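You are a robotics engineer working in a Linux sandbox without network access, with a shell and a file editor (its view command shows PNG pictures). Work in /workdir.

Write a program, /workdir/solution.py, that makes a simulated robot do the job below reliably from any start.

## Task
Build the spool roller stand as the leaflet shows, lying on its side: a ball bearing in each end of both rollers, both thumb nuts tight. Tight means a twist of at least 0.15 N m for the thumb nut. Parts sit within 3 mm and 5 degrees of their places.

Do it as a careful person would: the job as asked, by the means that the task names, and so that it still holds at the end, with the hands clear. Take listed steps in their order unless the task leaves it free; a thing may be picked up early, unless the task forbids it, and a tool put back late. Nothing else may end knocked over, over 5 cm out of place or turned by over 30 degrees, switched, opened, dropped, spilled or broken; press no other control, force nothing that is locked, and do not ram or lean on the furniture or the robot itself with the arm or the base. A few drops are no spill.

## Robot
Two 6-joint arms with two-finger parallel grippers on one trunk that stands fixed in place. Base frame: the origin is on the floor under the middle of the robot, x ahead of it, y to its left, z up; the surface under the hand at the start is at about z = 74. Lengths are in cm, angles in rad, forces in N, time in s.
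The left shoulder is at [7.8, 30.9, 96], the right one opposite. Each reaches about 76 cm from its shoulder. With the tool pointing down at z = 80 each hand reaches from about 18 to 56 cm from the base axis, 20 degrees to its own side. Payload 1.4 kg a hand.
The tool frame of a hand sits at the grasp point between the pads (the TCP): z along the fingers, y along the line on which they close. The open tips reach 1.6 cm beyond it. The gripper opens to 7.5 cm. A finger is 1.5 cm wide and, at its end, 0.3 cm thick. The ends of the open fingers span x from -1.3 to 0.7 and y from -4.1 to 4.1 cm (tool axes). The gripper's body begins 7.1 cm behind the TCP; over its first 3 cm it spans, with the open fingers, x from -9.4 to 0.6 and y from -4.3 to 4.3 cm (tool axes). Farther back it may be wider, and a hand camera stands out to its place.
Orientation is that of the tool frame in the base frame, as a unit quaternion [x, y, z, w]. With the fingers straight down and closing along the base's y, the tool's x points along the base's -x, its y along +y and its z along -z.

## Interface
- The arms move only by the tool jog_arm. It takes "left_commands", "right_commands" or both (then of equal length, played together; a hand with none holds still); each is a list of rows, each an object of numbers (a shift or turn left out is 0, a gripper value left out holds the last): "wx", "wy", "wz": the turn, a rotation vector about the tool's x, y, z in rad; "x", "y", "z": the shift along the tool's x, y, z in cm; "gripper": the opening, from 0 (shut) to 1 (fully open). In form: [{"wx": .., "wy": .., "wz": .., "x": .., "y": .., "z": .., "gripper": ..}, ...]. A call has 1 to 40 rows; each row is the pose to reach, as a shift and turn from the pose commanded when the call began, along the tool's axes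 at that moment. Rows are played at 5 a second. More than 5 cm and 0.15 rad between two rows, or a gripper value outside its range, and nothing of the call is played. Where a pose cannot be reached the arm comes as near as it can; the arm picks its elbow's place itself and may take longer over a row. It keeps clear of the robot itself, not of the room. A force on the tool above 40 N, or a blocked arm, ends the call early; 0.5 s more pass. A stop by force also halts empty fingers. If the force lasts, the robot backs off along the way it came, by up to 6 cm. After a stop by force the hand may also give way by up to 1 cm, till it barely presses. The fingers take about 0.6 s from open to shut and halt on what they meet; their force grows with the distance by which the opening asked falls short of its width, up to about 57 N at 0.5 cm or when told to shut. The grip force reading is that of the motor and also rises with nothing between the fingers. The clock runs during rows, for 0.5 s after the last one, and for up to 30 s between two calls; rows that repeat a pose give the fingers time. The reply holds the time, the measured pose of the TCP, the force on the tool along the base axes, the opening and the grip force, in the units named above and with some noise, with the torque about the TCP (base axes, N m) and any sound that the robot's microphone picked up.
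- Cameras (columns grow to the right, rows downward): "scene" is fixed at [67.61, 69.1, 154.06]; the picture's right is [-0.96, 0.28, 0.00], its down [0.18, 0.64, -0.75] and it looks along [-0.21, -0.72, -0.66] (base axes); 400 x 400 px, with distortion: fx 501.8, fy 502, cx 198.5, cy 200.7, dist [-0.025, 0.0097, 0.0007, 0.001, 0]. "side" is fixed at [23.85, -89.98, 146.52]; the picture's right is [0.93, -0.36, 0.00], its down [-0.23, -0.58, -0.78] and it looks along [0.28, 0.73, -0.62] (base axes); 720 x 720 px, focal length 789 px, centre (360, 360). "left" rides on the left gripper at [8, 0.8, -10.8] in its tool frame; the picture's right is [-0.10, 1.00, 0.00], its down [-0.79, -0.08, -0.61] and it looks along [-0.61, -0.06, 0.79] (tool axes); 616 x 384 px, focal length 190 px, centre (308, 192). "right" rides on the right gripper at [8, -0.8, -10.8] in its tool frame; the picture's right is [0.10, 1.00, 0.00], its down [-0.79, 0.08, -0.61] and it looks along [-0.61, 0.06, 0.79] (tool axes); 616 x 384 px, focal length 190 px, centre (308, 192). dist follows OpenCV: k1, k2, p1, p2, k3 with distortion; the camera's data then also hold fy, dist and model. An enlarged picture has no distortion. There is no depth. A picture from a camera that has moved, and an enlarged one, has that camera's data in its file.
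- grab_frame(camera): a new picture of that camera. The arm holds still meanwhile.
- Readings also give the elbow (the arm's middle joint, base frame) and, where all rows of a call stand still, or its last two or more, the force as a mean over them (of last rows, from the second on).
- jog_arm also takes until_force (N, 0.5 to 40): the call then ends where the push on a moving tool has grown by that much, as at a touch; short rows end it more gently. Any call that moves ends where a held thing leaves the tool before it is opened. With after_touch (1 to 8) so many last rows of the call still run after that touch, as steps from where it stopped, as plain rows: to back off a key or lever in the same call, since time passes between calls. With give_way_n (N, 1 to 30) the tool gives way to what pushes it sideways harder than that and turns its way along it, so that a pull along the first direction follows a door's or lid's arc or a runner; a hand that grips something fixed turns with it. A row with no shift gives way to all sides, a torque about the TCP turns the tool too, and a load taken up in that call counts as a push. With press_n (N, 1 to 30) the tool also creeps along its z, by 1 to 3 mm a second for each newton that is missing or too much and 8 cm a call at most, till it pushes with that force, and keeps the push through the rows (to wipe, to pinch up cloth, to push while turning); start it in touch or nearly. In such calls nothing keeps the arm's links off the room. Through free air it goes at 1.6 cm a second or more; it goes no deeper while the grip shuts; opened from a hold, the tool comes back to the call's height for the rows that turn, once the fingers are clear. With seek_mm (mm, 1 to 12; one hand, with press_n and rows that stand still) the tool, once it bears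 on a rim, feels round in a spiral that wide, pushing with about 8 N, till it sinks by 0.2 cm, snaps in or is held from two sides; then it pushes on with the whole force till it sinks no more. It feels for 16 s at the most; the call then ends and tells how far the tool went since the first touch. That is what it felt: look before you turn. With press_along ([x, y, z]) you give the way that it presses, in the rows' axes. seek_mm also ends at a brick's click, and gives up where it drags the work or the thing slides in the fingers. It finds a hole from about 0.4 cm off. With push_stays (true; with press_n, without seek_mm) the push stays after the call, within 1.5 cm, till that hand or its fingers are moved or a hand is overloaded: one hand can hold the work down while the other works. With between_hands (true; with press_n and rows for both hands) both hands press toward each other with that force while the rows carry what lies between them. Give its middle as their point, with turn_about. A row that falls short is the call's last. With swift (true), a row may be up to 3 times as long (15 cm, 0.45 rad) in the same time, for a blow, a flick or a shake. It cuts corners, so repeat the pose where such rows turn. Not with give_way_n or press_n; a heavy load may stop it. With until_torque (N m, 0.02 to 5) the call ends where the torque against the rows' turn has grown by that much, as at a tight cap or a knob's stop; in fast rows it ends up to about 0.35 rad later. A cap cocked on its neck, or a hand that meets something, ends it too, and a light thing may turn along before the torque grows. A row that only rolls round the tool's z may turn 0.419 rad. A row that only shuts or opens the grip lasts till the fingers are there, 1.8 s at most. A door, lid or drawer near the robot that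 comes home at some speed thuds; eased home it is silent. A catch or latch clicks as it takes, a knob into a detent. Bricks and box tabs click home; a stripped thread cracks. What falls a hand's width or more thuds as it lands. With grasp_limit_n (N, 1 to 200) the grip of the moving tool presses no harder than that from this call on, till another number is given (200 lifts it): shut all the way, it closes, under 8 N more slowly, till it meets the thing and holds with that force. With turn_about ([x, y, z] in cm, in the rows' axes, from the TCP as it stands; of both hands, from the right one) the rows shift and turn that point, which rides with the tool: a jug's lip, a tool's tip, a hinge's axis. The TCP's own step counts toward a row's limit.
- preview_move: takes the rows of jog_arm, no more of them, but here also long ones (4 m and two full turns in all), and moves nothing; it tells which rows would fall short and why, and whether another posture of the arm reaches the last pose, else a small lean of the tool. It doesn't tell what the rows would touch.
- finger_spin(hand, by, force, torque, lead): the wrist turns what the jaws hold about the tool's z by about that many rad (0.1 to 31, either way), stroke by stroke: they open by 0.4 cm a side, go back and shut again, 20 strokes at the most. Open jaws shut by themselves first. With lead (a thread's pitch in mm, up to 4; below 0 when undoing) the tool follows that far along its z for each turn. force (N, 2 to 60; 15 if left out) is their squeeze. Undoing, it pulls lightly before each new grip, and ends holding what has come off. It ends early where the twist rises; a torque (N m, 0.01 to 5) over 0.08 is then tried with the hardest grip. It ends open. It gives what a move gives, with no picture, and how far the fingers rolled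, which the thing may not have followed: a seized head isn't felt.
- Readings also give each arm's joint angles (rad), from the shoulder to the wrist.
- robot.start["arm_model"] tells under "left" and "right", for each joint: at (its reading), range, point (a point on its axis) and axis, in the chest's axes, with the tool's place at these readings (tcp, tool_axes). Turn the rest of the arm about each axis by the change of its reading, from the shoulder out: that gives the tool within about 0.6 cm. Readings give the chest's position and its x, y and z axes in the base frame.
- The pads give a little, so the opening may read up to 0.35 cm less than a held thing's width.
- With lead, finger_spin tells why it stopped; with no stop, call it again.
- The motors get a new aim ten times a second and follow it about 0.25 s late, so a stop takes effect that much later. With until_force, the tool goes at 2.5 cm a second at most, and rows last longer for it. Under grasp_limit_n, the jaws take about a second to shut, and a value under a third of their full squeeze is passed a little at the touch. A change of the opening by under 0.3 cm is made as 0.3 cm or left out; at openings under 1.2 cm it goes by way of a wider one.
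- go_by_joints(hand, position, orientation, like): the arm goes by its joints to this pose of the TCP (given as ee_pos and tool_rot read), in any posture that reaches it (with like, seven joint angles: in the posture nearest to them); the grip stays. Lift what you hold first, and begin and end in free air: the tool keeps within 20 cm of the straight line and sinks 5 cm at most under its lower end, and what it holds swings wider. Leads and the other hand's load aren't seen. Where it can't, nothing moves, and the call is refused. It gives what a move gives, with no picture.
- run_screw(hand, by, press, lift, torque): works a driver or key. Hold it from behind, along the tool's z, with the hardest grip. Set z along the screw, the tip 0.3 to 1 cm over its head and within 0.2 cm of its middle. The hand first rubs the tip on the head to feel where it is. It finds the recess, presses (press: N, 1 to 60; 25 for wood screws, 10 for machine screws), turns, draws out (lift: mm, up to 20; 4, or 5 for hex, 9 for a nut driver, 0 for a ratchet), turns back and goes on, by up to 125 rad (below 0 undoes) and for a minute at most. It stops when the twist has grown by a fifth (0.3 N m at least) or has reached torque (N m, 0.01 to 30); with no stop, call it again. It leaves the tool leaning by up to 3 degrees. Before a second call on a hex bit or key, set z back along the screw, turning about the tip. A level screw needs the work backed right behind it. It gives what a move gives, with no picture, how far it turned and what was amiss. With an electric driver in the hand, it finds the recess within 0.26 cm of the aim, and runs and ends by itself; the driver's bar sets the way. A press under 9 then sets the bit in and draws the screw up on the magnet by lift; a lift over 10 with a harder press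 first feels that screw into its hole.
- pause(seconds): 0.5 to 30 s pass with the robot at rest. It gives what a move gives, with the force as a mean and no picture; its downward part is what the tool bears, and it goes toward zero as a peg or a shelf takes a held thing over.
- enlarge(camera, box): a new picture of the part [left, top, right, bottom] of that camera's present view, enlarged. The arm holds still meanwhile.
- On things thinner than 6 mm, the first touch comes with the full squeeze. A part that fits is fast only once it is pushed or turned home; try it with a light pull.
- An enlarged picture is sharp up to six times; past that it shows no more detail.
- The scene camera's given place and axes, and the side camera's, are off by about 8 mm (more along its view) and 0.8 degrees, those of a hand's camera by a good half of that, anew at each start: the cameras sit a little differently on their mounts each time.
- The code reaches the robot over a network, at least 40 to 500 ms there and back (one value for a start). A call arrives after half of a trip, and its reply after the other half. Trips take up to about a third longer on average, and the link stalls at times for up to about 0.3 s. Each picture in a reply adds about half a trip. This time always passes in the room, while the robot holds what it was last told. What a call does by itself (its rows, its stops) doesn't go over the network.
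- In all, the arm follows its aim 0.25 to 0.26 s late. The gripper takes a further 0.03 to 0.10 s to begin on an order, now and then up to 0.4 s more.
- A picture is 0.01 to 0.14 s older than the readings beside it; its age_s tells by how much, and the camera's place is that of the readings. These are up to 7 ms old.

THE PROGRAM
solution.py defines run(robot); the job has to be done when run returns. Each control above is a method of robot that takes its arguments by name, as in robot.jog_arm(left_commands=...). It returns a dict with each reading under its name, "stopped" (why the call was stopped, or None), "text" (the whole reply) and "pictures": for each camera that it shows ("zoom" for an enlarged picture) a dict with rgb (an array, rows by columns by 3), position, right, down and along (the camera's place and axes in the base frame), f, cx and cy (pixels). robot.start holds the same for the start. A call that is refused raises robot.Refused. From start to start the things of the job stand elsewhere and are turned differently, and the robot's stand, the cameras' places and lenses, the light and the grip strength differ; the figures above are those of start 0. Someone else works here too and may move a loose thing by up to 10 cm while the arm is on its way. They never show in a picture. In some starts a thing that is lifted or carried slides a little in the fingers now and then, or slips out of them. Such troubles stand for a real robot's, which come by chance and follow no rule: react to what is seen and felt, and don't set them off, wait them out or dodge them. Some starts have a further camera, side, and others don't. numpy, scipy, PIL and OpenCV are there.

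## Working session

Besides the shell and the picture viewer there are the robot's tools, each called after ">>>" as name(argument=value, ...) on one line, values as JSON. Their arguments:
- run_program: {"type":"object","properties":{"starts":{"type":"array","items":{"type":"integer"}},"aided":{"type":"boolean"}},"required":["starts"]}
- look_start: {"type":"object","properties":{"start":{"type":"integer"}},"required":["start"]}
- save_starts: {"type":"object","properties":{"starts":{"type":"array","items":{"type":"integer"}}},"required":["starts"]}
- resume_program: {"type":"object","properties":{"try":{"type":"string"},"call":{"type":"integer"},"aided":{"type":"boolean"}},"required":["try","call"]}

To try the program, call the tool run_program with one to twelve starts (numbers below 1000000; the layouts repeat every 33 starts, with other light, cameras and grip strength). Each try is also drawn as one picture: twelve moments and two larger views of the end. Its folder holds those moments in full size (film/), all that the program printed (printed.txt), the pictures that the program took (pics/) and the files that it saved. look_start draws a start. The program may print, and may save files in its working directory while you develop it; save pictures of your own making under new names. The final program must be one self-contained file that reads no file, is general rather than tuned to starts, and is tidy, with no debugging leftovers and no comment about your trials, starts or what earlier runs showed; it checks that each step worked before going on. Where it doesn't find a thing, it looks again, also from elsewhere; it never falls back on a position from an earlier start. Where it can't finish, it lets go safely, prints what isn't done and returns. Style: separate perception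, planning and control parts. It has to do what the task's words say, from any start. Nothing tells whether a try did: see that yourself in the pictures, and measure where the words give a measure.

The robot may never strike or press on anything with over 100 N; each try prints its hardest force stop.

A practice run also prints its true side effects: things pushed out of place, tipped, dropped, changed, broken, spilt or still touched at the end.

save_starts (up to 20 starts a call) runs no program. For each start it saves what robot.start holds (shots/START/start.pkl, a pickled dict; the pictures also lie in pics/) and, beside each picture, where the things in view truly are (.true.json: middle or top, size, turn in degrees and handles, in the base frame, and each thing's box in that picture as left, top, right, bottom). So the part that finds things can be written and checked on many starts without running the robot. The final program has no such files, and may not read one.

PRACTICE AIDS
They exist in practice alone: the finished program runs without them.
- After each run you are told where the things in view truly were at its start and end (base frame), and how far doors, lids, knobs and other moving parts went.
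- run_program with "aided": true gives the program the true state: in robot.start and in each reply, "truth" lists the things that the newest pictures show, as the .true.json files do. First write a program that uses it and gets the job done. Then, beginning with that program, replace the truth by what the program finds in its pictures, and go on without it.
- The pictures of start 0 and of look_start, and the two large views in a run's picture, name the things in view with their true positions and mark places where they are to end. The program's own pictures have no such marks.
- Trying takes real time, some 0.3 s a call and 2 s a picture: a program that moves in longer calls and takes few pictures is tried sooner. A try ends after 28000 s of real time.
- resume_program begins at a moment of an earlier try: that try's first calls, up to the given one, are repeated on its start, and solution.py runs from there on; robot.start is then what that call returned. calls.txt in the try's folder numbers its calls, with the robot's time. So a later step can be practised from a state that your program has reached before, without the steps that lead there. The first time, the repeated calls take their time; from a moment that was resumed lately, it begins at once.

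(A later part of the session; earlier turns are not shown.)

```bash
cd /workdir; cat src/g_arm.py src/h_cell.py
```

```text
# ======================================================================================
# Control: one arm and its gripper
# ======================================================================================

KEEP = np.nan                     # as an opening: the fingers stay as they are


class Arm:
    """Plays paths of joint angles, leading each joint by what its friction held it back at the last arrival."""
    ROW_KEYS = ("x", "y", "z", "wx", "wy", "wz")
    ROWS_PER_CALL = 40

    def __init__(self, robot, hand, belief):
        self.robot, self.hand, self.belief = robot, hand, belief
        self.chain = belief.chains[hand]
        self.command = tool_reading(robot.start, hand)
        self.lead = self.lag = np.array([0.001, 0.003, 0.006, -0.011, 0.006, 0.01])
        self.reply = robot.start
        self.squeezing = False

    @property
    def joints(self):
        return self.belief.joints[self.hand]

    @property
    def width(self):
        return self.belief.openings[self.hand]

    @property
    def twist(self):
        """The torque on the tool about the vertical."""
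        return float(self.reply[self.hand + "_moment"][2])

    def take_reply(self, reply):
        self.reply = reply
        self.belief.arm_moved(self.hand, self.chain.inverse(tool_reading(reply, self.hand), self.joints)[0])
        self.belief.openings[self.hand] = float(reply[self.hand + "_width"])

    def check_load(self):
        load = self.belief.loads[self.hand]
        if load and self.width < max(load.width - 0.5, load.width / 2):
            self.belief.loads[self.hand] = None
            self.belief.lose(load.shape, self.belief.tool(self.hand) @ load.pose)
            raise Trouble(f"the {load.shape.name} has left the fingers")

    def send(self, commands, openings=KEEP):
        """Plays commanded poses, each with its opening of the fingers; tells whether all of them were played."""
        steps = self.in_small_steps(commands, np.broadcast_to(openings, len(commands)))
        for first in range(0, len(steps), self.ROWS_PER_CALL):
            chunk = steps[first:first + self.ROWS_PER_CALL]
            rows = [self.row(*step) for step in chunk]
            self.take_reply(self.robot.jog_arm(**{self.hand + "_commands": rows}))
            cut_short = self.reply["stopped"] or "out of reach" in self.reply["text"]
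            self.command = tool_reading(self.reply, self.hand) if cut_short else chunk[-1][0]
            self.check_load()
            if cut_short:
                return False
        return True

    def row(self, command, opening):
        row = dict(zip(self.ROW_KEYS, map(float, difference(self.command, command))))
        if not np.isnan(opening):
            row["gripper"] = float(np.clip(opening / FULL_OPENING, 0, 1))
            self.squeezing = opening == 0
        return row

    def in_small_steps(self, commands, openings):
        steps = []
        for (before, after), opening in zip(itertools.pairwise([self.command, *commands]), openings):
            change = difference(before, after)
            count = int(max(norm(change[:3]) / 4.6, norm(change[3:]) / 0.145)) + 1
            steps += [(blend(before, after, k / count), opening) for k in range(1, count + 1)]
        return steps

    def follow(self, path, lead, openings=()):
        """Plays joint angles; the fingers take the openings row by row, and keep the last one."""
        aims = np.clip(np.vstack([path, path[-1]]) + lead, self.chain.low + 0.002, self.chain.high - 0.002)
        return self.send(self.chain.forward(aims), np.r_[openings, np.full(len(aims), KEEP)][:len(aims)])

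    def arrive(self, path, openings=(), gain=1.0):
        """Follows a path that ends in free air, and learns how far the joints stay behind."""
        if not self.follow(path, self.lead, openings):
            return False
        lag = self.lead + path[-1] - self.joints
        if lag[3] > 0.035 and self.joints[3] > self.chain.high[3] - 0.2:
            self.chain.high[3] = self.joints[3]
            return False
        if np.abs(lag).max() > 0.05:
            return False
        self.lag, self.lead = lag, self.lead + (lag - self.lead) * [gain, gain, gain, gain, 1, 1]
        return True

    def grip(self, *openings):
        """Moves the fingers alone, through these openings."""
        return self.send([self.command] * len(openings), openings)


# ======================================================================================
# Control: both hands together
# ======================================================================================

class Cell:
    """Both hands with their eyes, and the small moves that every step is made of."""

    def __init__(self, robot):
        self.belief = Belief(robot.start)
        self.bench = BenchMap()
        self.planner = Planner(self.belief, self.bench)
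        self.arms = {hand: Arm(robot, hand, self.belief) for hand in HANDS}
        self.eyes = {hand: Eye(robot, hand, self.belief) for hand in HANDS}

    def tool(self, hand):
        return self.belief.tool(hand)

    def travel(self, hand, target, opening=KEEP):
        """Goes to a pose over all the parts; the fingers take the opening once they are clear."""
        for _ in range(3):
            rise, rest = self.planner.route(hand, target)
            if self.arms[hand].arrive(np.vstack([rise, rest]), [KEEP] * (len(rise) + 1) + [opening]):
                return
        raise Trouble(f"the {hand} arm did not get to its place")

    def nudge(self, hand, target, point=FINGERTIPS, gain=1.0):
        if not self.arms[hand].arrive(self.planner.correction(hand, target, point), gain=gain):
            raise Trouble(f"the {hand} arm was held up")

    def slide(self, hand, target, step=1.0, start=None):
        arm = self.arms[hand]
        return arm.follow(self.planner.line(hand, target, step, start), arm.lag)

    def rise(self, hand, height, step=0.5):
        self.slide(hand, shifted(self.tool(hand), UP * height), step)

    def shut(self, hand, width, name):
        """Closes the fingers on something that wide."""
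        self.arms[hand].grip(*[width + 0.2] * 2, *[0] * 4)
        self.check_grip(hand, width, name)

    def check_grip(self, hand, width, name):
        if not -0.45 < self.arms[hand].width - width < 0.25:
            raise Trouble(f"the fingers missed the {name}")

    def let_go(self, hand):
        arm = self.arms[hand]
        self.belief.loads[hand] = None
        arm.grip(*[arm.width + 0.5] * 4, *[arm.width + 1.2] * 2)
        self.belief.arm_pushed(hand)

    def withdraw(self, hand):
        """Frees the fingers of anything but a load, and raises the hand above the parts."""
        if self.arms[hand].squeezing and not self.belief.loads[hand]:
            self.let_go(hand)
        self.slide(hand, self.planner.lifted(hand, self.tool(hand)), 1.0)

    def park(self, hand):
        """Takes the hand out of the other one's way; a load stays well over the bench."""
        side = SIDES[hand]
        place = pose((25, side * 46, 97), tool_rotation(side * 30 * DEG, 10 * DEG))
        if self.belief.loads[hand]:
            tilt = np.clip(tilt_of(self.tool(hand)), 0, 40 * DEG)
            place = self.planner.lifted(hand, pose((42, side * 38, BENCH), tool_rotation(0, tilt)))
        if norm(self.tool(hand)[:3, 3] - place[:3, 3]) > 4:
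            self.travel(hand, place)

    def look_from(self, hand, view):
        """A wide picture from this pose of the tool."""
        self.park(OTHER[hand])
        view = self.planner.lifted(hand, view)
        if norm(difference(self.tool(hand), view)) > 1.5:
            self.travel(hand, view)
        return self.eyes[hand].snap()

    def finds(self, hand, thing, pictures=None):
        """Looks at a thing, and once more if it does not show at first."""
        if self.eyes[hand].locate(thing, pictures):
            return True
        self.belief.arm_pushed(hand)
        self.belief.loosen(thing, 0.5, 0.08)
        return self.eyes[hand].locate(thing)

    def locate(self, hand, thing, shift, turn, pictures=None):
        """Looks at a thing that may have moved by about so much; a loose part that has gone is forgotten."""
        self.belief.loosen(thing, shift, turn)
        if not self.finds(hand, thing, pictures):
            self.forget(thing)
            raise Missing(f"the {thing.shape.name} is not where it was")

    def forget(self, thing):
        if thing is not self.belief.stand:
            self.belief.remove(thing)
            self.belief.lose(thing.shape, thing.pose)

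    def review(self, hand, picture, near):
        """Forgets the loose parts around a place that are no longer there; tells whether all still are."""
        around = [thing for thing in self.belief.things if thing is not self.belief.stand
                  and norm(thing.place[:2] - near[:2]) < 20 and self.eyes[hand].share_in_view(thing) > 0.8]
        gone = [thing for thing in around if not self.finds(hand, thing, [picture])]
        for thing in gone:
            self.forget(thing)
        return not gone

    def come_down(self, hand, target, opening=KEEP):
        """Travels to a pose over the bench, after a look whether anything around there has been moved."""
        self.travel(hand, self.planner.lifted(hand, target), opening)
        if not self.review(hand, self.eyes[hand].snap(), target[:3, 3]):
            raise Missing("a part is not where it was")
        self.travel(hand, target)

    def reach_for(self, hand, thing, hold, rise):
        """Brings the open fingers down around a thing, looking at it on the way."""
        self.come_down(hand, shifted(thing.pose @ hold.tool, UP * rise), hold.opening)
        self.locate(hand, thing, 0.2, 0.02)
        self.nudge(hand, shifted(thing.pose @ hold.tool, UP * (rise - 0.9)))
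        self.rise(hand, (thing.pose @ hold.tool)[2, 3] - self.tool(hand)[2, 3])
        self.locate(hand, thing, 0.05, 0.01)
```

```bash
cd /workdir; cat src/i_scout.py src/j_fitter.py
```

```text
# ======================================================================================
# The job: finding the parts
# ======================================================================================

def kind_of(shape):
    return PLATE if isinstance(shape, Plate) else shape


class Scout:
    """Looks over the bench for parts."""
    VIEWS = (((40, 16, 93), 45, 0), ((46, 40, 93), 55, 5), ((47, 24, 93), -20, 10),      # place, course and tilt
             ((40, 8, 93), -70, 0), ((29, 16, 93), 0, 0))                                # of the left hand

    def __init__(self, cell):
        self.cell, self.belief, self.planner = cell, cell.belief, cell.planner
        self.votes = collections.Counter()         # how much oftener each thing has been seen than missed
        self.surveyed = False

    def views(self, hand):
        side = SIDES[hand]
        return [pose((x, side * y, z), tool_rotation(side * course * DEG, tilt * DEG))
                for (x, y, z), course, tilt in self.VIEWS]

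    def calibrate(self, hand):
        self.cell.park(OTHER[hand])
        for view in self.views(hand):
            self.cell.travel(hand, view)
            if self.cell.eyes[hand].calibrate():
                return
        raise Trouble(f"the {hand} camera does not show the fingers clearly")

    def survey(self):
        """Finds the parts and the bare bench; seeing the parts from many sides also tells the arms' errors."""
        shots = []
        for hand, eye in self.cell.eyes.items():
            self.calibrate(hand)
            for view in self.views(hand):
                picture = self.cell.look_from(hand, view)
                shots.append((eye, picture, self.belief.joints[hand]))
                self.recount(eye, picture)
                for kind in (PLATE, BRACE, ROLLER, NUT, BEARING):
                    self.votes.update(self.discover(eye, picture, kind, kind.rests[0], 0.6 if kind is PLATE else 0.02))
        self.sort_out()
        self.cell.bench.draw([eye.aim(picture, self.belief.tool(eye.hand, joints)) for eye, picture, joints in shots])
        self.surveyed = True

    def recount(self, eye, picture):
        for thing in sorted(self.belief.things, key=lambda thing: thing.shape.depth_error):
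            if norm(thing.place - picture.pose[:3, 3]) < 55 and eye.share_in_view(thing) > 0.8:
                self.votes[thing] += 1 if eye.locate(thing, [picture]) or eye.locate(thing) else -1
                if not self.votes[thing]:
                    self.belief.remove(thing)

    def taken(self, kind, where, but=None):
        """Whether a known part of this kind is at this place."""
        pieces = [piece for thing in self.belief.things if thing is not but for piece in thing.shape.pieces(thing.pose)]
        middles = [apply(other, UP * shape.height / 2) for shape, other in pieces if kind_of(shape) is kind.part]
        return any(norm(middle[:2] - where[:2, 3]) < min(2 * LOOKS[kind].spread, 5.0) for middle in middles)

    def discover(self, eye, picture, kind, rest, rise):
        """Takes those sightings into the belief, one by one, that a close-up bears out."""
        for where in sightings(eye.aim(picture), colour_masks(picture), kind, rest):
            if self.taken(kind, where):
                continue
            thing = self.belief.add(kind, where, 1.0, 0.15 if LOOKS[kind].long else 2.0, rise)
            if eye.share_in_view(thing) > 0.8 and eye.examine(thing, [picture]).good(0.55, 10):
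                fit = eye.examine(thing, [eye.snap(apply(where, kind.skin()), 2.0)])
                if fit.good(0.7) and not self.taken(kind, fit.pose, thing) and self.belief.correct(eye.hand, thing, fit):
                    yield thing
                    continue
            self.belief.remove(thing)

    def sort_out(self):
        """Tells the plates apart by their height, and keeps the parts that have been seen most often."""
        for plate in self.belief.all(PLATE):
            plate.shape = AXLE_PLATE if plate.place[2] < BENCH + PLATE.rests[0] else SIDE_PLATE
        for shape, count in NEEDED.items():
            for thing in sorted(self.belief.all(shape), key=lambda thing: -self.votes[thing])[count:]:
                self.belief.remove(thing)
        for plate in self.belief.all(AXLE_PLATE) + self.belief.all(SIDE_PLATE):
            self.settle(plate)

    def settle(self, thing):
        """Puts a thing whose height was open on what it usually rests on, if it is about that high."""
        rest = min(thing.shape.rests, key=lambda rest: abs(BENCH + rest - thing.place[2]))
        if thing.shape is AXLE_PLATE or thing.place[2] < BENCH or abs(BENCH + rest - thing.place[2]) < 0.45:
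            self.belief.rest_at(thing, rest)
        if thing.shape is AXLE_PLATE:
            thing.shape = Stand()

    def around(self, point):
        """Wide pictures of a place from three sides, each with the eye that took it."""
        hand = self.planner.nearer_hand(point)
        for swerve in (0, 50, -50):
            yield self.cell.eyes[hand], self.cell.look_from(hand, self.planner.vantage(hand, point, swerve * DEG))

    def tour(self, point):
        """Wide pictures of a place, and then of all the bench."""
        yield from self.around(point)
        first = self.planner.nearer_hand(point)
        for hand in (first, OTHER[first]):
            for view in self.views(hand):
                yield self.cell.eyes[hand], self.cell.look_from(hand, view)

    def restock(self):
        for shape in NEEDED:
            if self.belief.lacking(shape) > 0:
                self.search(shape)

    def search(self, shape):
        """Looks for a part, upright or fallen, beginning where it was seen last."""
        near = np.r_[self.belief.last_seen[shape][:2], BENCH]
        ways = [way for way in LOOKS if way.part is kind_of(shape)]
        for eye, picture in self.tour(near):
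            self.cell.review(eye.hand, picture, near)
            for way in ways:
                for thing in self.discover(eye, picture, way, np.mean((shape if way is PLATE else way).rests), 0.6):
                    if way is PLATE:
                        low = thing.place[2] < BENCH + PLATE.rests[0]
                        thing.shape = AXLE_PLATE if low and not self.belief.stand else SIDE_PLATE
                    self.settle(thing)
                    if self.belief.lacking(shape) <= 0:
                        return
        raise Trouble(f"a {shape.name} is nowhere to be seen")

    def find_stand(self):
        """Makes sure where the stand is, and looks for it if it has gone."""
        stand = self.belief.stand
        for eye, picture in self.tour(stand.place + 6 * UP):
            before = stand.pose
            self.belief.loosen(stand, 0.3, 0.03)
            if eye.share_in_view(stand) > 0.25 and eye.locate(stand):
                return
            for where in stand_sightings(eye.aim(picture), stand.shape):
                if not self.taken(PLATE, where, stand) and self.is_stand(eye, where, heading(before)):
                    return
            self.belief.put(stand, before, 1.0, 0.1)
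        raise Trouble("the stand is nowhere to be seen")

    def is_stand(self, eye, where, last_heading):
        """Tries the stand both ways round at a sighting; in doubt it has been turned the shorter way."""
        stand = self.belief.stand
        picture = eye.snap(apply(where, stand.shape.skin()), 2.5)
        trials = []
        for guess in equivalents(stand.shape, where):
            self.belief.put(stand, guess, 1.0, 0.15)
            fit = eye.examine(stand, [picture])
            if fit.good(0.7):
                trials.append((fit.matched.mean() + 0.01 * np.cos(heading(guess) - last_heading), fit.pose))
        if trials:
            self.belief.put(stand, max(trials, key=lambda trial: trial[0])[1], 0.4, 0.03, 0.3)
            self.belief.rest_at(stand, 0.0)
        return bool(trials) and eye.locate(stand, [picture])


# ======================================================================================
# The job: taking a part and fitting it
# ======================================================================================

GRIP_DOUBT = doubt_of(0.3, 0.04, 0.3, 0.01, 0.1, 0.01)


@dataclass
class Seat:
    """Where a part belongs on the stand, and how far above that it first touches and is let go."""
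    shape: Shape
    pose: np.ndarray
    entry: float
    release: float

    @property
    def span(self):
        """How far from the part's middle its fit is decided."""
        return {SIDE_PLATE: Plate.pitch, BRACE: Brace.tab_width / 2}.get(self.shape, 0.0)

    @property
    def tolerance(self):
        return 0.07 if self.span else 0.11

    @property
    def slack(self):
        """How far above its height of release the part may stay."""
        return 0.7 if self.shape is BEARING else 0.4

    @property
    def rises(self):
        return 0, self.entry - self.release + 2.5

    def goal(self, stand):
        return stand.pose @ shifted(self.pose, UP * self.release)


def seated(shape, end, height, release, touch=AxlePlate.height):
    return Seat(shape, pose((end * Plate.pitch, 0, height)), touch - height, release)


WAYS_ON = {LYING_ROLLER: [ROLLER, LYING_ROLLER]}       # how a part may be put down on its way to the stand
ENDS = (-1, 1)
SEATS = [*(seated(BEARING, end, 0.9, 0.8) for end in ENDS),
         seated(BRACE, 0, 0.1, -0.1, touch=Plate.thickness),
         *(seated(ROLLER, end, 1.0, -0.1) for end in ENDS),
         *(seated(BEARING, end, 7.7, 0.75) for end in ENDS),
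         seated(SIDE_PLATE, 0, SidePlate.seat, -0.1)]


def gripped(in_hand, hold):
    """Flat pads centre a part between them and take its roll away."""
    in_hand = inv(hold.swing) @ in_hand
    contact = apply(hold.tool @ hold.swing, FINGERTIPS)
    axis = in_hand[:3, 2]
    rotation = turn_between(axis, axis * [1, 0, 1]) @ in_hand[:3, :3]
    return pose(apply(in_hand, contact) * [1, 0, 1] - rotation @ contact, rotation)


class Fitter:
    """Takes parts and puts them on the stand."""

    def __init__(self, cell, scout):
        self.cell, self.belief, self.planner, self.scout = cell, cell.belief, cell.planner, scout
        self.settled = None           # the pose in which the stand was set out
        self.seat = SEATS[0]          # the seat that is being filled

    def pick(self, hand, thing, hold):
        cell = self.cell
        cell.park(OTHER[hand])
        cell.reach_for(hand, thing, hold, max(thing.shape.height + 3.2 - hold.tool[2, 3], 2.5))
        in_hand = gripped(inv(cell.tool(hand)) @ thing.pose, hold)
        cell.shut(hand, hold.width, thing.shape.name)
        self.belief.loads[hand] = Load(thing.shape.part, in_hand @ hold.part, cell.arms[hand].width)
        self.belief.remove(thing)
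        if thing.place[2] < BENCH + 0.3:
            cell.bench.bare |= cell.bench.beneath(thing.shape, thing.pose, 1.0)
        cell.rise(hand, 3.0)
        self.belief.arm_pushed(hand)
        self.locate_load(hand)

    def locate_load(self, hand, picture=None):
        eye = self.cell.eyes[hand]
        if not (eye.locate_load(GRIP_DOUBT, picture) or eye.locate_load(9 * GRIP_DOUBT)):
            raise Missing(f"the {self.belief.loads[hand].shape.name} does not show in the fingers")

    def best_goal(self, hand, way, goals, rises):
        """The first of these poses, or one that looks like it, in which the hand can put its load down this way."""
        load, obstacles = self.belief.loads[hand], self.planner.obstacles()
        for goal in goals:
            tool = way.inner @ inv(load.pose)
            cost, best = self.planner.best_pose(hand, way, goal, tool, load.width + 1.0, rises, obstacles)
            if np.isfinite(cost):
                return best
        raise Trouble(f"the {way.name} cannot be put down as it is held")

    def set_down(self, hand, spots, way=None):
        """Puts the load on the bench, in the first of these poses that the hand reaches."""
        cell, load = self.cell, self.belief.loads[hand]
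        way = way or load.shape
        goal = self.best_goal(hand, way, spots, (0.5, 2)) @ way.inner
        cell.park(OTHER[hand])
        cell.come_down(hand, shifted(goal, 2 * UP) @ inv(load.pose))
        with contextlib.suppress(Missing):
            self.locate_load(hand)
        cell.nudge(hand, shifted(goal, UP) @ inv(load.pose))
        cell.rise(hand, goal[2, 3] - 0.25 - (cell.tool(hand) @ load.pose)[2, 3], 0.2)
        where = upright(cell.tool(hand) @ load.pose @ inv(way.inner))
        cell.let_go(hand)
        thing = self.belief.add(way, shifted(where, UP * (BENCH - where[2, 3])), 0.3, 0.05)
        cell.withdraw(hand)
        cell.locate(hand, thing, 0, 0)

    def put_aside(self, hand):
        load = self.belief.loads[hand]
        if load:
            self.set_down(hand, self.planner.free_spots(load.shape, self.cell.tool(hand)[:3, 3]))

    def settle_stand(self):
        """Brings the stand to where both hands can work on it, unless it is there."""
        stand, hand = self.belief.stand, self.belief.holder_of(Stand)
        if hand:
            self.set_down(hand, self.planner.work_spots())
        elif self.settled is None or norm(difference(self.settled, stand.pose) * [1, 1, 0, 0, 0, 10]) > 3:
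            spots, free = self.planner.work_spots(), [hand for hand in HANDS if not self.belief.loads[hand]]
            for spot in spots:
                _, hand, hold = self.planner.transfer(stand, spot, (0, 2), stand_holds(stand.shape), free)
                if hand:
                    self.pick(hand, stand, hold)
                    self.set_down(hand, [spot] + spots)
                    break
        self.settled = self.belief.stand.pose

    def fetch(self, shape, plan):
        """Takes up the handiest part of this shape, by the plan that each gives; tells which hand has it."""
        for _ in range(3):
            (_, hand, hold), thing = min(((plan(thing), thing) for thing in self.belief.all(shape)),
                                         key=lambda option: option[0][0])
            if hand:
                self.pick(hand, thing, hold)
                return hand
            self.relay(shape, plan)
        raise Trouble(f"no hand can bring a {shape.name} to the stand")

    def relay(self, shape, plan):
        """Moves a part to where the plan works for it; if none can be moved, the stand has to make way."""
        for thing in self.belief.all(shape):
            for way in WAYS_ON.get(thing.shape, [thing.shape]):
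                for spot in self.planner.free_spots(way, (thing.place + self.belief.stand.place) / 2):
                    _, hand, hold = self.planner.transfer(thing, spot, (0, 2), way=way)
                    if hand and plan(Thing(way, spot))[1]:
                        self.pick(hand, thing, hold)
                        return self.set_down(hand, [spot], way)
        self.settled = None
        raise Trouble(f"no hand can take the {shape.name}")

    def fit(self, seat):
        stand, self.seat = self.belief.stand, seat
        if stand.shape.has(seat.shape, seat.pose):
            return
        hand = self.belief.holder_of(type(seat.shape)) or self.fetch(
            seat.shape, lambda thing: self.planner.transfer(thing, seat.goal(stand), seat.rises))
        goal = self.best_goal(hand, seat.shape, [seat.goal(stand)], seat.rises)
        seat = replace(seat, pose=shifted(inv(stand.pose) @ goal, -UP * seat.release))
        self.insert(hand, seat)
        self.belief.lose(seat.shape, goal)
        self.cell.let_go(hand)
        self.cell.rise(hand, 1.5)
        if self.height_in_seat(hand, seat.shape, seat.pose) is None:
            raise Missing(f"the {seat.shape.name} does not show in its seat")

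    def height_in_seat(self, hand, shape, seat):
        """How far above this pose on the stand the part shows, if it does; the belief follows the answer."""
        eye, stand = self.cell.eyes[hand], self.belief.stand
        stand.shape = stand.shape.plus(shape, seat)
        self.belief.loosen(stand, 0.15, 0.02)
        pictures = [eye.close_up(stand), eye.snap(apply(stand.pose @ seat, shape.skin()))]
        step = eye.part_on_stand(shape, seat, pictures[1]) if self.cell.finds(hand, stand, pictures) else None
        if step is not None and abs(step[2]) < 0.3:
            return step[2]
        stand.shape = stand.shape.without(shape, seat)
        return None

    def inspect(self):
        """Looks from several sides whether a part that was lost near its seat is in it."""
        seat = self.seat
        place = (self.belief.stand.pose @ seat.pose)[:3, 3]
        if self.belief.lacking(seat.shape) > 0 and norm(self.belief.last_seen[seat.shape][:2] - place[:2]) < 6:
            for eye, _ in self.scout.around(place + UP * seat.shape.height / 2):
                if self.height_in_seat(eye.hand, seat.shape, seat.pose) is not None:
                    return

    def measure(self, hand, seat, shift=0.0):
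        """Looks at the part in the fingers, and at the stand, which may have been pushed by about so much."""
        eye, load, stand = self.cell.eyes[hand], self.belief.loads[hand], self.belief.stand
        near = np.vstack([apply(self.cell.tool(hand) @ load.pose, load.shape.skin()),
                          apply(stand.pose @ seat.pose, UP * (seat.entry - 1.5))])
        self.belief.loosen(stand, shift, shift / 10)
        pictures = [eye.close_up(stand), eye.snap(near, 0.8)]
        self.locate_load(hand, pictures[1])
        self.cell.locate(hand, stand, 0, 0, pictures)

    def offset(self, hand, seat):
        return difference(self.belief.stand.pose @ seat.pose, self.cell.tool(hand) @ self.belief.loads[hand].pose)

    def above(self, hand, seat, rise):
        return self.belief.stand.pose @ shifted(seat.pose, UP * rise) @ inv(self.belief.loads[hand].pose)

    def miss(self, hand, seat):
        """How far the part's worst point is beside its way down."""
        offset = self.offset(hand, seat)
        return np.hypot(offset[0], abs(offset[1]) + abs(offset[5]) * seat.span)

    def approach(self, hand, seat):
        """Brings the part over its seat, by way of a place from which the side plate does not hide the stand."""
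        self.belief.loosen(self.belief.stand, 0.2, 0.02)
        if seat.shape is SIDE_PLATE:
            target = self.above(hand, seat, seat.entry + 2.0)
            ahead, aside = unit(target[:3, :2].T * [1, 1, 0]) * [[-1], [1]]
            views = np.array([shifted(target, ahead * a + aside * b) for a in (0, 2, 4) for b in (-8, -6.5, 6.5, 8)])
            costs = 0.1 * self.planner.reach_costs(hand, views, (0,)) + 0.01 * np.linalg.norm(views - target, axis=(1, 2))
            costs -= [self.cell.eyes[hand].share_in_view(self.belief.stand, view) for view in views]
            self.cell.travel(hand, views[costs.argmin()])
            self.measure(hand, seat)
        self.cell.travel(hand, self.above(hand, seat, seat.entry + 1.5))
        self.measure(hand, seat)

    def line_up(self, hand, seat):
        for count in range(1, 6):
            point = self.belief.loads[hand].pose[:3, 3]
            self.cell.nudge(hand, self.above(hand, seat, seat.entry + 0.4), point, 1 / count)
            self.measure(hand, seat)
            if self.miss(hand, seat) < seat.tolerance:
                return

    def lower(self, hand, seat, start, first, last, step):
        """Moves the part along the vertical through a pose of the tool, from one height over its seat to another."""
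        level = (inv(self.belief.stand.pose @ seat.pose) @ start @ self.belief.loads[hand].pose)[2, 3]
        self.cell.slide(hand, shifted(start, UP * (last - level)), step, shifted(start, UP * (first - level)))

    def level_reached(self, hand, seat):
        """How high over its seat the part is; a push bends the arm in ways that only a look shows."""
        self.belief.arm_pushed(hand)
        with contextlib.suppress(Missing):
            self.measure(hand, seat, 0.1)
        return self.offset(hand, seat)[2]

    def insert(self, hand, seat):
        self.approach(hand, seat)
        for _ in range(3):
            self.line_up(hand, seat)
            start, level = self.cell.tool(hand), self.offset(hand, seat)[2]
            inside = max(seat.entry - 0.75, seat.release)
            self.lower(hand, seat, start, level, inside, 0.14)
            level = inside
            if self.offset(hand, seat)[2] < inside + 0.12 or self.level_reached(hand, seat) < inside + 0.4:
                if inside - seat.release > 2:
                    self.lower(hand, seat, start, level, seat.release + 1.2, 0.5)
                    level = seat.release + 1.2
                if level > seat.release:
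                    self.lower(hand, seat, start, level, seat.release, 0.14)
                    level = seat.release
                if self.level_reached(hand, seat) < seat.release + seat.slack:
                    return
            self.lower(hand, seat, start, level, seat.entry + 1.3, 0.4)
            self.measure(hand, seat, 0.2)
        raise Trouble(f"the {seat.shape.name} does not go in")
```

```bash
cd /workdir; cat src/k_nuts.py src/l_job.py; cat dev/h.py
```

```text
# ======================================================================================
# The job: the thumb nuts
# ======================================================================================

class Spinner:
    """Starts a thumb nut, runs it down and tightens it, stroke by stroke, while the other hand steadies the stand."""
    OPENING = 2 * Nut.radius + 1.2
    NEARLY_HOME = 0.085           # a nut has to be this near its seat to count as tight
    SHORT_STROKE = 70 * DEG
    PRESS = 0.6                   # aiming so far below the nut makes its thread take
    TIGHT = 0.15                  # the twist, in N m, that the hands have to feel beyond that of a free nut

    def __init__(self, cell, fitter):
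        self.cell, self.belief, self.planner, self.fitter = cell, cell.belief, cell.planner, fitter
        self.counted = dict.fromkeys(ENDS, Nut.start)      # each nut's height by its turns
        self.seen = dict.fromkeys(ENDS, Nut.start)         # and by its looks

    def axle(self, end, height):
        return apply(self.belief.stand.pose, (end * Plate.pitch, 0, height))

    def height(self, end):
        return max(self.counted[end], self.seen[end] - 0.12, Nut.seat)

    def nut_pose(self, end):
        return pose((end * Plate.pitch, 0, max(self.seen[end], Nut.seat)))

    def fasten(self, end):
        cell, stand = self.cell, self.belief.stand
        _, hold, sweep = self.planner.teamwork(stand.pose, end)
        if sweep is None:
            self.fitter.settled = None
            raise Trouble("the hands cannot work on the stand together")
        hand, helper = sweep.hand, OTHER[sweep.hand]
        seat = seated(NUT, end, Nut.seat, Nut.start - Nut.seat)
        self.fitter.seat = replace(seat, pose=shifted(seat.pose, UP * seat.release))
        self.fitter.put_aside(helper)
        if not self.belief.loads[hand] and not stand.shape.has(NUT, self.nut_pose(end)):
            self.fetch(hand, seat, stand.pose @ hold.tool)
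        cell.park(hand)
        self.steady(helper, hold)
        if self.belief.loads[hand]:
            self.start(hand, end, seat)
        self.run_home(end, sweep)
        cell.withdraw(hand)
        cell.park(hand)
        cell.withdraw(helper)

    def fetch(self, hand, seat, partner):
        """Takes up a nut, at a tilt that leaves a long first stroke beside the other hand."""
        goal = seat.goal(self.belief.stand)
        holds = [replace(hold, cost=self.planner.sweep(hand, goal[:3, 3], [tilt_of(hold.tool)], partner)[0])
                 for hold in HOLDS[NUT][::2]]
        self.fitter.fetch(NUT, lambda nut: self.planner.transfer(nut, goal, seat.rises, holds, [hand]))

    def steady(self, hand, hold):
        """Takes the side plate by one end, and presses the stand lightly on the bench."""
        self.cell.reach_for(hand, self.belief.stand, hold, 3.5)
        self.cell.shut(hand, hold.width, SIDE_PLATE.name)
        self.cell.rise(hand, -0.3)
        self.belief.arm_pushed(hand)
        self.belief.loosen(self.belief.stand, 0.2, 0.02)

    def start(self, hand, end, seat):
        """Puts the nut in the fingers on its axle, and gives it its first stroke."""
        cell, load, stand = self.cell, self.belief.loads[hand], self.belief.stand
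        self.counted[end] = self.seen[end] = Nut.start
        _, sweep = self.planner.sweep(hand, self.axle(end, Nut.start), [tilt_of(inv(load.pose))], cell.tool(OTHER[hand]))
        if sweep is None:
            raise Trouble("the thumb nut cannot be turned as it is held")
        turn = sweep.first - course_of(stand.pose @ inv(load.pose))
        seat = replace(seat, pose=seat.pose @ pose(rotation=rot_z(turn)))
        self.fitter.approach(hand, seat)
        self.fitter.line_up(hand, seat)
        start = shifted(cell.tool(hand), UP * (seat.release - self.fitter.offset(hand, seat)[2]))
        cell.slide(hand, start, 0.2)
        self.belief.loads[hand] = None
        stand.shape = stand.shape.plus(NUT, self.nut_pose(end))
        self.stroke(hand, end, start, apply(start, load.pose[:3, 3]), sweep.span)

    def run_home(self, end, sweep):
        """Turns the nut till the fingers have twice met a firm twist; the last strokes are short."""
        free, firm = [], 0
        for _ in range(int(2 * np.pi * (self.height(end) - Nut.seat) / Nut.lead / sweep.span) + 10):
            to_go = 2 * np.pi * (self.height(end) - Nut.seat) / Nut.lead
            angle = min(max(to_go - 30 * DEG, self.SHORT_STROKE), sweep.span)
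            start, centre = self.wind_back(end, replace(sweep, first=sweep.last + angle))
            twist = self.stroke(sweep.hand, end, start, centre, angle)
            if self.height(end) > Nut.seat + self.NEARLY_HOME:
                free.append(twist)
            else:
                firm = firm + 1 if twist > self.TIGHT + np.median(free[-5:] or [0.05]) else 0
            if firm == 2:
                return
        raise Trouble("the thumb nut does not get tight")

    def wind_back(self, end, sweep):
        """Opens the fingers and takes them round to where a stroke begins; gives the tool's pose and its pivot."""
        cell, hand, arm = self.cell, sweep.hand, self.cell.arms[sweep.hand]
        target = nut_tool(self.axle(end, self.height(end)), sweep.first, sweep.tilt)
        if not arm.squeezing:
            cell.travel(hand, shifted(target, 2 * UP), self.OPENING)
        elif not arm.arrive(self.planner.way_back(hand, target, self.axle(end, 0)), [KEEP, self.OPENING], 0.6):
            raise Trouble(f"the {hand} arm was held up")
        self.look(hand, end)
        for _ in range(2):
            target = nut_tool(self.axle(end, self.height(end)), sweep.first, sweep.tilt)
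            if norm(apply(target, FINGERTIPS) - apply(cell.tool(hand), FINGERTIPS)) > 0.22:
                cell.nudge(hand, target, gain=0.6)
        start, centre = cell.tool(hand), self.axle(end, self.height(end) + 0.9)
        return start, centre + start[:3, 1] * ((start[:3, 3] - centre) @ start[:3, 1])

    def stroke(self, hand, end, start, centre, angle):
        """Closes the fingers on the nut, presses and turns it; gives the twist between the hands at the end."""
        arm, short = self.cell.arms[hand], self.height(end) < Nut.seat + self.NEARLY_HOME / 2
        advance = Nut.lead * angle / (2 * np.pi)
        low = shifted(start, -UP * (0.1 if short else self.PRESS))
        path = np.vstack([self.planner.eased(hand, np.array([start] * 4 + [blend(start, low, 0.5), low])),
                          self.planner.arc(hand, low, centre, angle, 0.08 if short else 0.135, advance)])
        whole = arm.follow(path, arm.lag, [0] if arm.squeezing else [2 * Nut.radius + 0.2, 0])
        self.belief.arm_pushed(hand)
        self.cell.check_grip(hand, 2 * Nut.radius, NUT.name)
        if not whole:
            raise Trouble(f"the {hand} arm was held up")
        self.counted[end] -= advance
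        self.seen[end] -= advance
        return (arm.twist - float(arm.reply[OTHER[hand] + "_moment"][2])) / 2

    def look(self, hand, end):
        """Finds the stand, and how far the nut has got; one that is well on its thread cannot have gone."""
        eye, stand, seat = self.cell.eyes[hand], self.belief.stand, self.nut_pose(end)
        self.belief.loosen(stand, 0.1, 0.015)
        picture = eye.close_up(stand)
        self.cell.locate(hand, stand, 0, 0, [picture])
        step = eye.part_on_stand(NUT, seat, picture)
        if step is not None and abs(step[2]) < 0.4:
            self.seen[end] += 0.3 * (seat[2, 3] + step[2] - self.seen[end])
        elif self.height(end) > Nut.start - 0.15:
            stand.shape = stand.shape.without(NUT, seat)
            self.belief.lose(NUT, stand.pose @ seat)
            raise Missing("the thumb nut does not show on its axle")


# ======================================================================================
# The job: the steps of the leaflet
# ======================================================================================

class Job:
    TRIES = 7

    def __init__(self, robot):
        self.cell = Cell(robot)
        self.belief = self.cell.belief
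        self.scout = Scout(self.cell)
        self.fitter = Fitter(self.cell, self.scout)
        self.spinner = Spinner(self.cell, self.fitter)
        self.mishaps = (Trouble, robot.Refused, np.linalg.LinAlgError)

    def steps(self):
        yield "finding the parts", self.scout.survey
        yield "setting out the axle plate", self.set_out
        for seat in SEATS:
            yield f"fitting a {seat.shape.name}", functools.partial(self.fitter.fit, seat)
        for end in ENDS:
            yield "fastening a thumb nut", functools.partial(self.spinner.fasten, end)

    def set_out(self):
        self.scout.restock()
        self.fitter.settle_stand()

    def attempt(self, step):
        """Does a step; after a mishap it takes stock and tries again."""
        for count in range(self.TRIES):
            try:
                if count:
                    self.recover(regrasp=count % 3 == 0)
                return step()
            except self.mishaps:
                if count == self.TRIES - 1:
                    raise

    def recover(self, regrasp):
        for hand in HANDS:
            self.cell.withdraw(hand)
        if not self.scout.surveyed:
            return
        if self.belief.stand:
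            self.fitter.inspect()
            self.scout.find_stand()
        self.set_out()
        for hand, load in self.belief.loads.items():
            if regrasp and load and load.shape is not BRACE:
                self.fitter.put_aside(hand)

    def clear_hands(self):
        """Puts down whatever the hands still hold, and takes them away from the work."""
        for move, hand in itertools.product((self.cell.withdraw, self.fitter.put_aside, self.cell.park), HANDS):
            with contextlib.suppress(*self.mishaps):
                move(hand)

    def build(self):
        steps = list(self.steps())
        for index, (_, step) in enumerate(steps):
            try:
                self.attempt(step)
            except self.mishaps as mishap:
                print(f"Stopped because {mishap}. Not done: {', '.join(name for name, _ in steps[index:])}.")
                break
        self.clear_hands()


def run(robot):
    Job(robot).build()
"""dev harness: overlays, logging, checkpoints, repl"""
import sys,os,time,pickle,traceback,glob,io,contextlib
import numpy as np, cv2
import sol as S
np.set_printoptions(precision=2,suppress=True,linewidth=200)
class Rob:
    def __init__(s,r): s.r=r; s.start=r.start; s.n=0; s.t=0; s.truth={}; s.last=None; s.note(r.start)
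    def note(s,rep):
        s.t=rep.get('t',s.t); s.last=rep
        if rep.get('truth'):
            s.tr=rep['truth']
            for t in s.tr:
                old=s.truth.setdefault(t['name'],[]); c=np.array(t['centre'])
                if t['foot_top_z'][0]<75.7 and not any(S.norm(c-o)<1.2 for o in old):
                    old.append(c)
                    if s.n: print(f"   NEW [{s.n}] {t['name']} {t['centre']} y{t['yaw']:.0f} t{t['tilt']}")
    def __getattr__(s,k):
        f=getattr(s.r,k)
        if k=='Refused' or not callable(f): return f
        def g(**kw):
            s.n+=1; rep=f(**kw); s.note(rep)
            odd=[l for l in rep['text'].split('\n') if l.strip() and not l.startswith(('stops so far','stopped in','left_','right_','chest','t:','left joints allow','right joints allow','truth'))]
            if k not in('enlarge','grab_frame') and (odd or G.get('text')): print(f'   [{s.n}] {k}:',' | '.join(odd) if not G.get('text') else rep['text'].replace('\n',' | '))
            if rep.get('stopped'): print(f'   [{s.n}] {k} STOPPED:',rep['stopped'])
            return rep
        return g
G=dict(rob=None,k=0,save=True)
def base(pic):
    return np.clip(pic.rgb*165,0,255).astype(np.uint8)[...,::-1].copy()
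def draw(im,pic,shape,where,blockers=(),col=None):
    m=S.measure_edges(shape,where,pic,0.05,blockers)
    if m is None: return im
    px=S.outline_in(pic,shape,where,blockers).pixels
    for o,f,p in zip(m[0],m[1],px):
        c=col or ((0,255,0) if f and abs(o)<max(1,.4*m[-1][0]) else (255,0,255))
        cv2.circle(im,tuple(int(v) for v in np.round(p)),1,c,-1)
    return im
def pack(P): return dict(rgb=np.clip(P.rgb*150+.5,0,255).astype(np.uint8),pose=P.pose,f=P.f,centre=P.centre,blockers=P.blockers)
def unpack(d):
    p=d['pose']; P=S.Picture(dict(rgb=d['rgb'],position=p[:3,3],right=p[:3,0],down=p[:3,1],along=p[:3,2],f=d['f'],cx=d['centre'][0]+.5,cy=d['centre'][1]+.5),np.ones(3)/150)
    P.blockers=d['blockers']; return P
def loadfit(path):
    shape,pics,guess,doubt,blockers,F=Un(open(path,'rb')).load()
    return shape,[unpack(d) for d in pics],guess,doubt,blockers,F
_find=S.find_shape
def find(shape,pics,guess,doubt,blockers=(),*a,**k):
    F=_find(shape,pics,guess,doubt,blockers,*a,**k)
    rob=G['rob']; G['k']+=1
    d=S.difference(guess,F.pose)
    if G.get('verbose',True): print(f"   fit {G['k']:3d} [{rob.n}] {shape.name[:10]:10s} {F.matched.sum():3d}/{len(F.matched):3d} at {F.pose[:3,3]} d {d[:3]} {d[3:]/S.DEG} sd {np.sqrt(np.diag(doubt))[:3]}")
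    if G.get('dump') and (G['dump']=='all' or not F.good()):
        os.makedirs('f',exist_ok=True)
        with open(f"f/{G['k']:03d}.pkl",'wb') as f: Pk(f).dump((shape,[pack(P) for P in pics],guess,doubt,blockers,F))
    if G['save'] is True or (G['save']=='bad' and not F.good(0.7)):
        os.makedirs('f',exist_ok=True)
        for j,P in enumerate(pics):
            if P.f<200 and not G.get('wide'): continue
            cv2.imwrite(f"f/{G['k']:03d}{'_%d'%j if j else ''}_{shape.name.split()[0]}.jpg",draw(base(P),P,shape,F.pose,blockers))
    return F
S.find_shape=find
def wrap_robot(robot):
    G['rob']=Rob(robot); return G['rob']
class Pk(pickle.Pickler):
    def persistent_id(s,o):
        if isinstance(o,Rob): return 'rob'
        for k in ('PLATE','SIDE_PLATE','AXLE_PLATE','BEARING','ROLLER','BRACE','NUT'):
            if o is getattr(S,k): return k
class Un(pickle.Unpickler):
    def find_class(s,m,n):
        if n=='Refused': return G['rob'].Refused if G['rob'] else ZeroDivisionError
        return super().find_class(m,n)
    def persistent_load(s,k): return G['rob'] if k=='rob' else getattr(S,k)
def save(obj,name):
    with open(f'ck_{name}.pkl','wb') as f: Pk(f).dump((obj,G['rob'].n,G['k']))
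    print(f"== checkpoint {name} call {G['rob'].n} t={G['rob'].t} cpu={time.process_time():.0f}")
def load(path):
    obj,n,k=Un(open(path,'rb')).load()
    if G['rob'] is not None: G['rob'].n=n
    G['k']=k
    return obj
def report(b,truth=None,votes={}):
    for t in b.things:
        e=''
        if truth:
            c=[u for u in truth if t.shape.name in u['name']]
            if c:
                u=min(c,key=lambda u:np.hypot(*(np.array(u['centre'][:2])-t.place[:2]))); e=f"err {t.place[:2]-u['centre'][:2]} {S.wrap(S.heading(t.pose)/S.DEG-u['yaw'],180) if t.shape.symmetry else 0:.1f}"
        print(t.shape.name.ljust(12),t.place,'%.0f'%(S.heading(t.pose)/S.DEG),votes.get(t),e)
    for h in S.HANDS: print(h,(b.errors[h][:3]*1000).round(0).tolist(),b.errors[h][3:,:3].round(2).tolist(),(b.errors[h][3:,3:]*1000).round(0).tolist())
def repl(env,limit=900):
    t0=time.time()
    while time.time()-t0<limit:
        fs=sorted(glob.glob('/workdir/cmd/*.py'))
        if not fs: os.system('sleep 0.3'); continue
        code=open(fs[0]).read(); os.remove(fs[0]); out=io.StringIO()
        if code.strip()=='quit': return
        with contextlib.redirect_stdout(out):
            try: exec(code,env)
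            except BaseException: print(traceback.format_exc())
        open(fs[0][:-3]+'.tmp','w').write(out.getvalue()); os.rename(fs[0][:-3]+'.tmp',fs[0][:-3]+'.out'); t0=time.time()
def tr(names,tag=''):
    out=[]
    for t in G['rob'].tr:
        if any(n in t['name'] for n in names): out.append(f"{t['name'].split()[-1] if 'plate' not in t['name'] else t['name']} {t['centre']} y{t['yaw']:.0f} t{t['tilt']} z{t['foot_top_z']}")
    print('   TRUTH',tag,' | '.join(out))
def shot(name,cam='side',pts=None,r=9):
    """enlarged outside view"""
    rob=G['rob']; pics=rob.start['pictures'] if cam in rob.start.get('pictures',{}) else None
    os.makedirs('f',exist_ok=True); G['k']+=1
    d=G.setdefault('cam_'+cam,None) or rob.grab_frame(camera=cam)['pictures'][cam]; G['cam_'+cam]=d
    P=S.Picture(d,np.ones(3)); c=P.project(np.array(pts,float)); h=max(r*P.f/S.norm(P.pose[:3,3]-pts),P.size[0]/12)
    c=np.clip(c,h,P.size-h)
    im=rob.enlarge(camera=cam,box=[float(v) for v in np.r_[c-h,c+h]])['pictures']['zoom']['rgb']
    cv2.imwrite(f"f/{G['k']:03d}_{name}.jpg",im[...,::-1])
@contextlib.contextmanager
def logged():
    with open('log.txt','w',buffering=1) as f, contextlib.redirect_stdout(f):
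        try: yield
        except Exception: print(traceback.format_exc())
    print(open('log.txt').read()[-100:])
MM=np.array([10,10,10,57.3,57.3,57.3])
def patch(cls,name,after=None,before=None):
    f=getattr(cls,name)
    def g(self,*a,**k):
        if before: before(self,*a,**k)
        r=f(self,*a,**k)
        if after: after(self,r,*a,**k)
        return r
    setattr(cls,name,g)
def rd(cell,h): r=cell.arms[h].reply; return f"F{r[h+'_force']} w{r[h+'_width']}"
def instrument():
    F,C,N=S.Fitter,S.Cell,S.Spinner; n=lambda:f"[{G['rob'].n}]"
    patch(F,'pick',before=lambda s,h,t,hold:print(f"  pick {n()} {t.shape.name} {h} at {t.place} tilt {S.tilt_of(t.pose@hold.tool)/S.DEG:.0f} course {S.course_of(t.pose@hold.tool)/S.DEG:.0f} cost {hold.cost:.1f}"))
    patch(C,'reach_for',after=lambda s,r,h,t,hold,rise:print('   pick miss',S.difference(t.pose@hold.tool,s.tool(h))*MM,rd(s,h)))
    patch(F,'pick',after=lambda s,r,h,t,hold:print('   in hand',S.difference(S.inv(hold.tool),s.belief.loads[h].pose)*MM,rd(s.cell,h)))
    patch(F,'measure',after=lambda s,r,h,seat,*a:print('   offset',n(),s.offset(h,seat)*MM))
    patch(F,'lower',after=lambda s,r,h,seat,st,a,b,step:print(f'   lowered {b:.2f}',s.offset(h,seat)*MM,rd(s.cell,h)))
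    patch(F,'set_down',before=lambda s,h,goal,*a:print('  set down',[(g[:2,3],round(S.heading(g)/S.DEG)) for g in goal[:1]]))
    patch(S.Eye,'part_on_stand',after=lambda s,r,shape,*a:print('   on stand',shape.name,None if r is None else r*MM))
    def stroke(s,r,h,end,start,centre,angle,*a):
        t=[t for t in getattr(G['rob'],'tr',[]) if 'nut' in t['name'] and t['centre'][2]>80]; t=min(t,key=lambda t:S.norm(t['centre']-s.axle(end,9)),default=None)
        print(f"   stroke {n()} {h} {angle/S.DEG:.0f} tilt {S.tilt_of(start)/S.DEG:.0f} twist {r:.2f} counted {s.counted[end]:.2f} seen {s.seen[end]:.2f}",t and (t['foot_top_z'],t['yaw']),s.belief.stand.place[:2],'%.0f'%(S.heading(s.belief.stand.pose)/S.DEG))
    patch(N,'stroke',after=stroke)
    def rec(s,regrasp):
        print('  RECOVER',n(),regrasp)
        try: cv2.imwrite(f"f/{G['k']:03d}_trouble.jpg",G['rob'].grab_frame(camera='scene')['pictures']['scene']['rgb'][...,::-1])
        except Exception as e: print(e)
    patch(S.Job,'recover',before=rec)
    def tinit(s,*a): Exception.__init__(s,*a); print('  TROUBLE',n(),type(s).__name__,*a,'<',' '.join(f.name for f in traceback.extract_stack()[-2:-9:-1] if f.name!='g'))
    S.Trouble.__init__=tinit
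    patch(S.Scout,'search',before=lambda s,shape:(print('  search',n(),shape.name,s.belief.last_seen[shape]),near_truth(shape.name.split()[-1])))
    patch(S.Scout,'settle',after=lambda s,r,t:s.surveyed and print('  found',t.shape.name,t.place))
    patch(C,'forget',before=lambda s,t:print('  forget',n(),t.shape.name,t.place))
    patch(S.Scout,'find_stand',after=lambda s,r:print('  stand at',n(),s.belief.stand.place,'%.0f'%(S.heading(s.belief.stand.pose)/S.DEG)))
def near_truth(name):
    rob=G['rob']
    print('   truth:',[(t['centre'],t['tilt']) for t in getattr(rob,'tr',[]) if name in t['name']])
def drive(robot,ck=None,last=99):
    with logged():
        os.makedirs('f',exist_ok=True); rob=wrap_robot(robot); instrument()
        job,first=load(ck) if ck else (S.Job(rob),0)
        for k,(name,step) in enumerate(job.steps()):
            if not first<=k<=last: continue
            save((job,k),f'{k:02d}'); print('STEP',k,name)
            job.attempt(step)
            if k==0: report(job.belief,robot.start.get('truth'),job.scout.votes)
        job.clear_hands()
        save((job,last+1),'end'); print('DONE')
```

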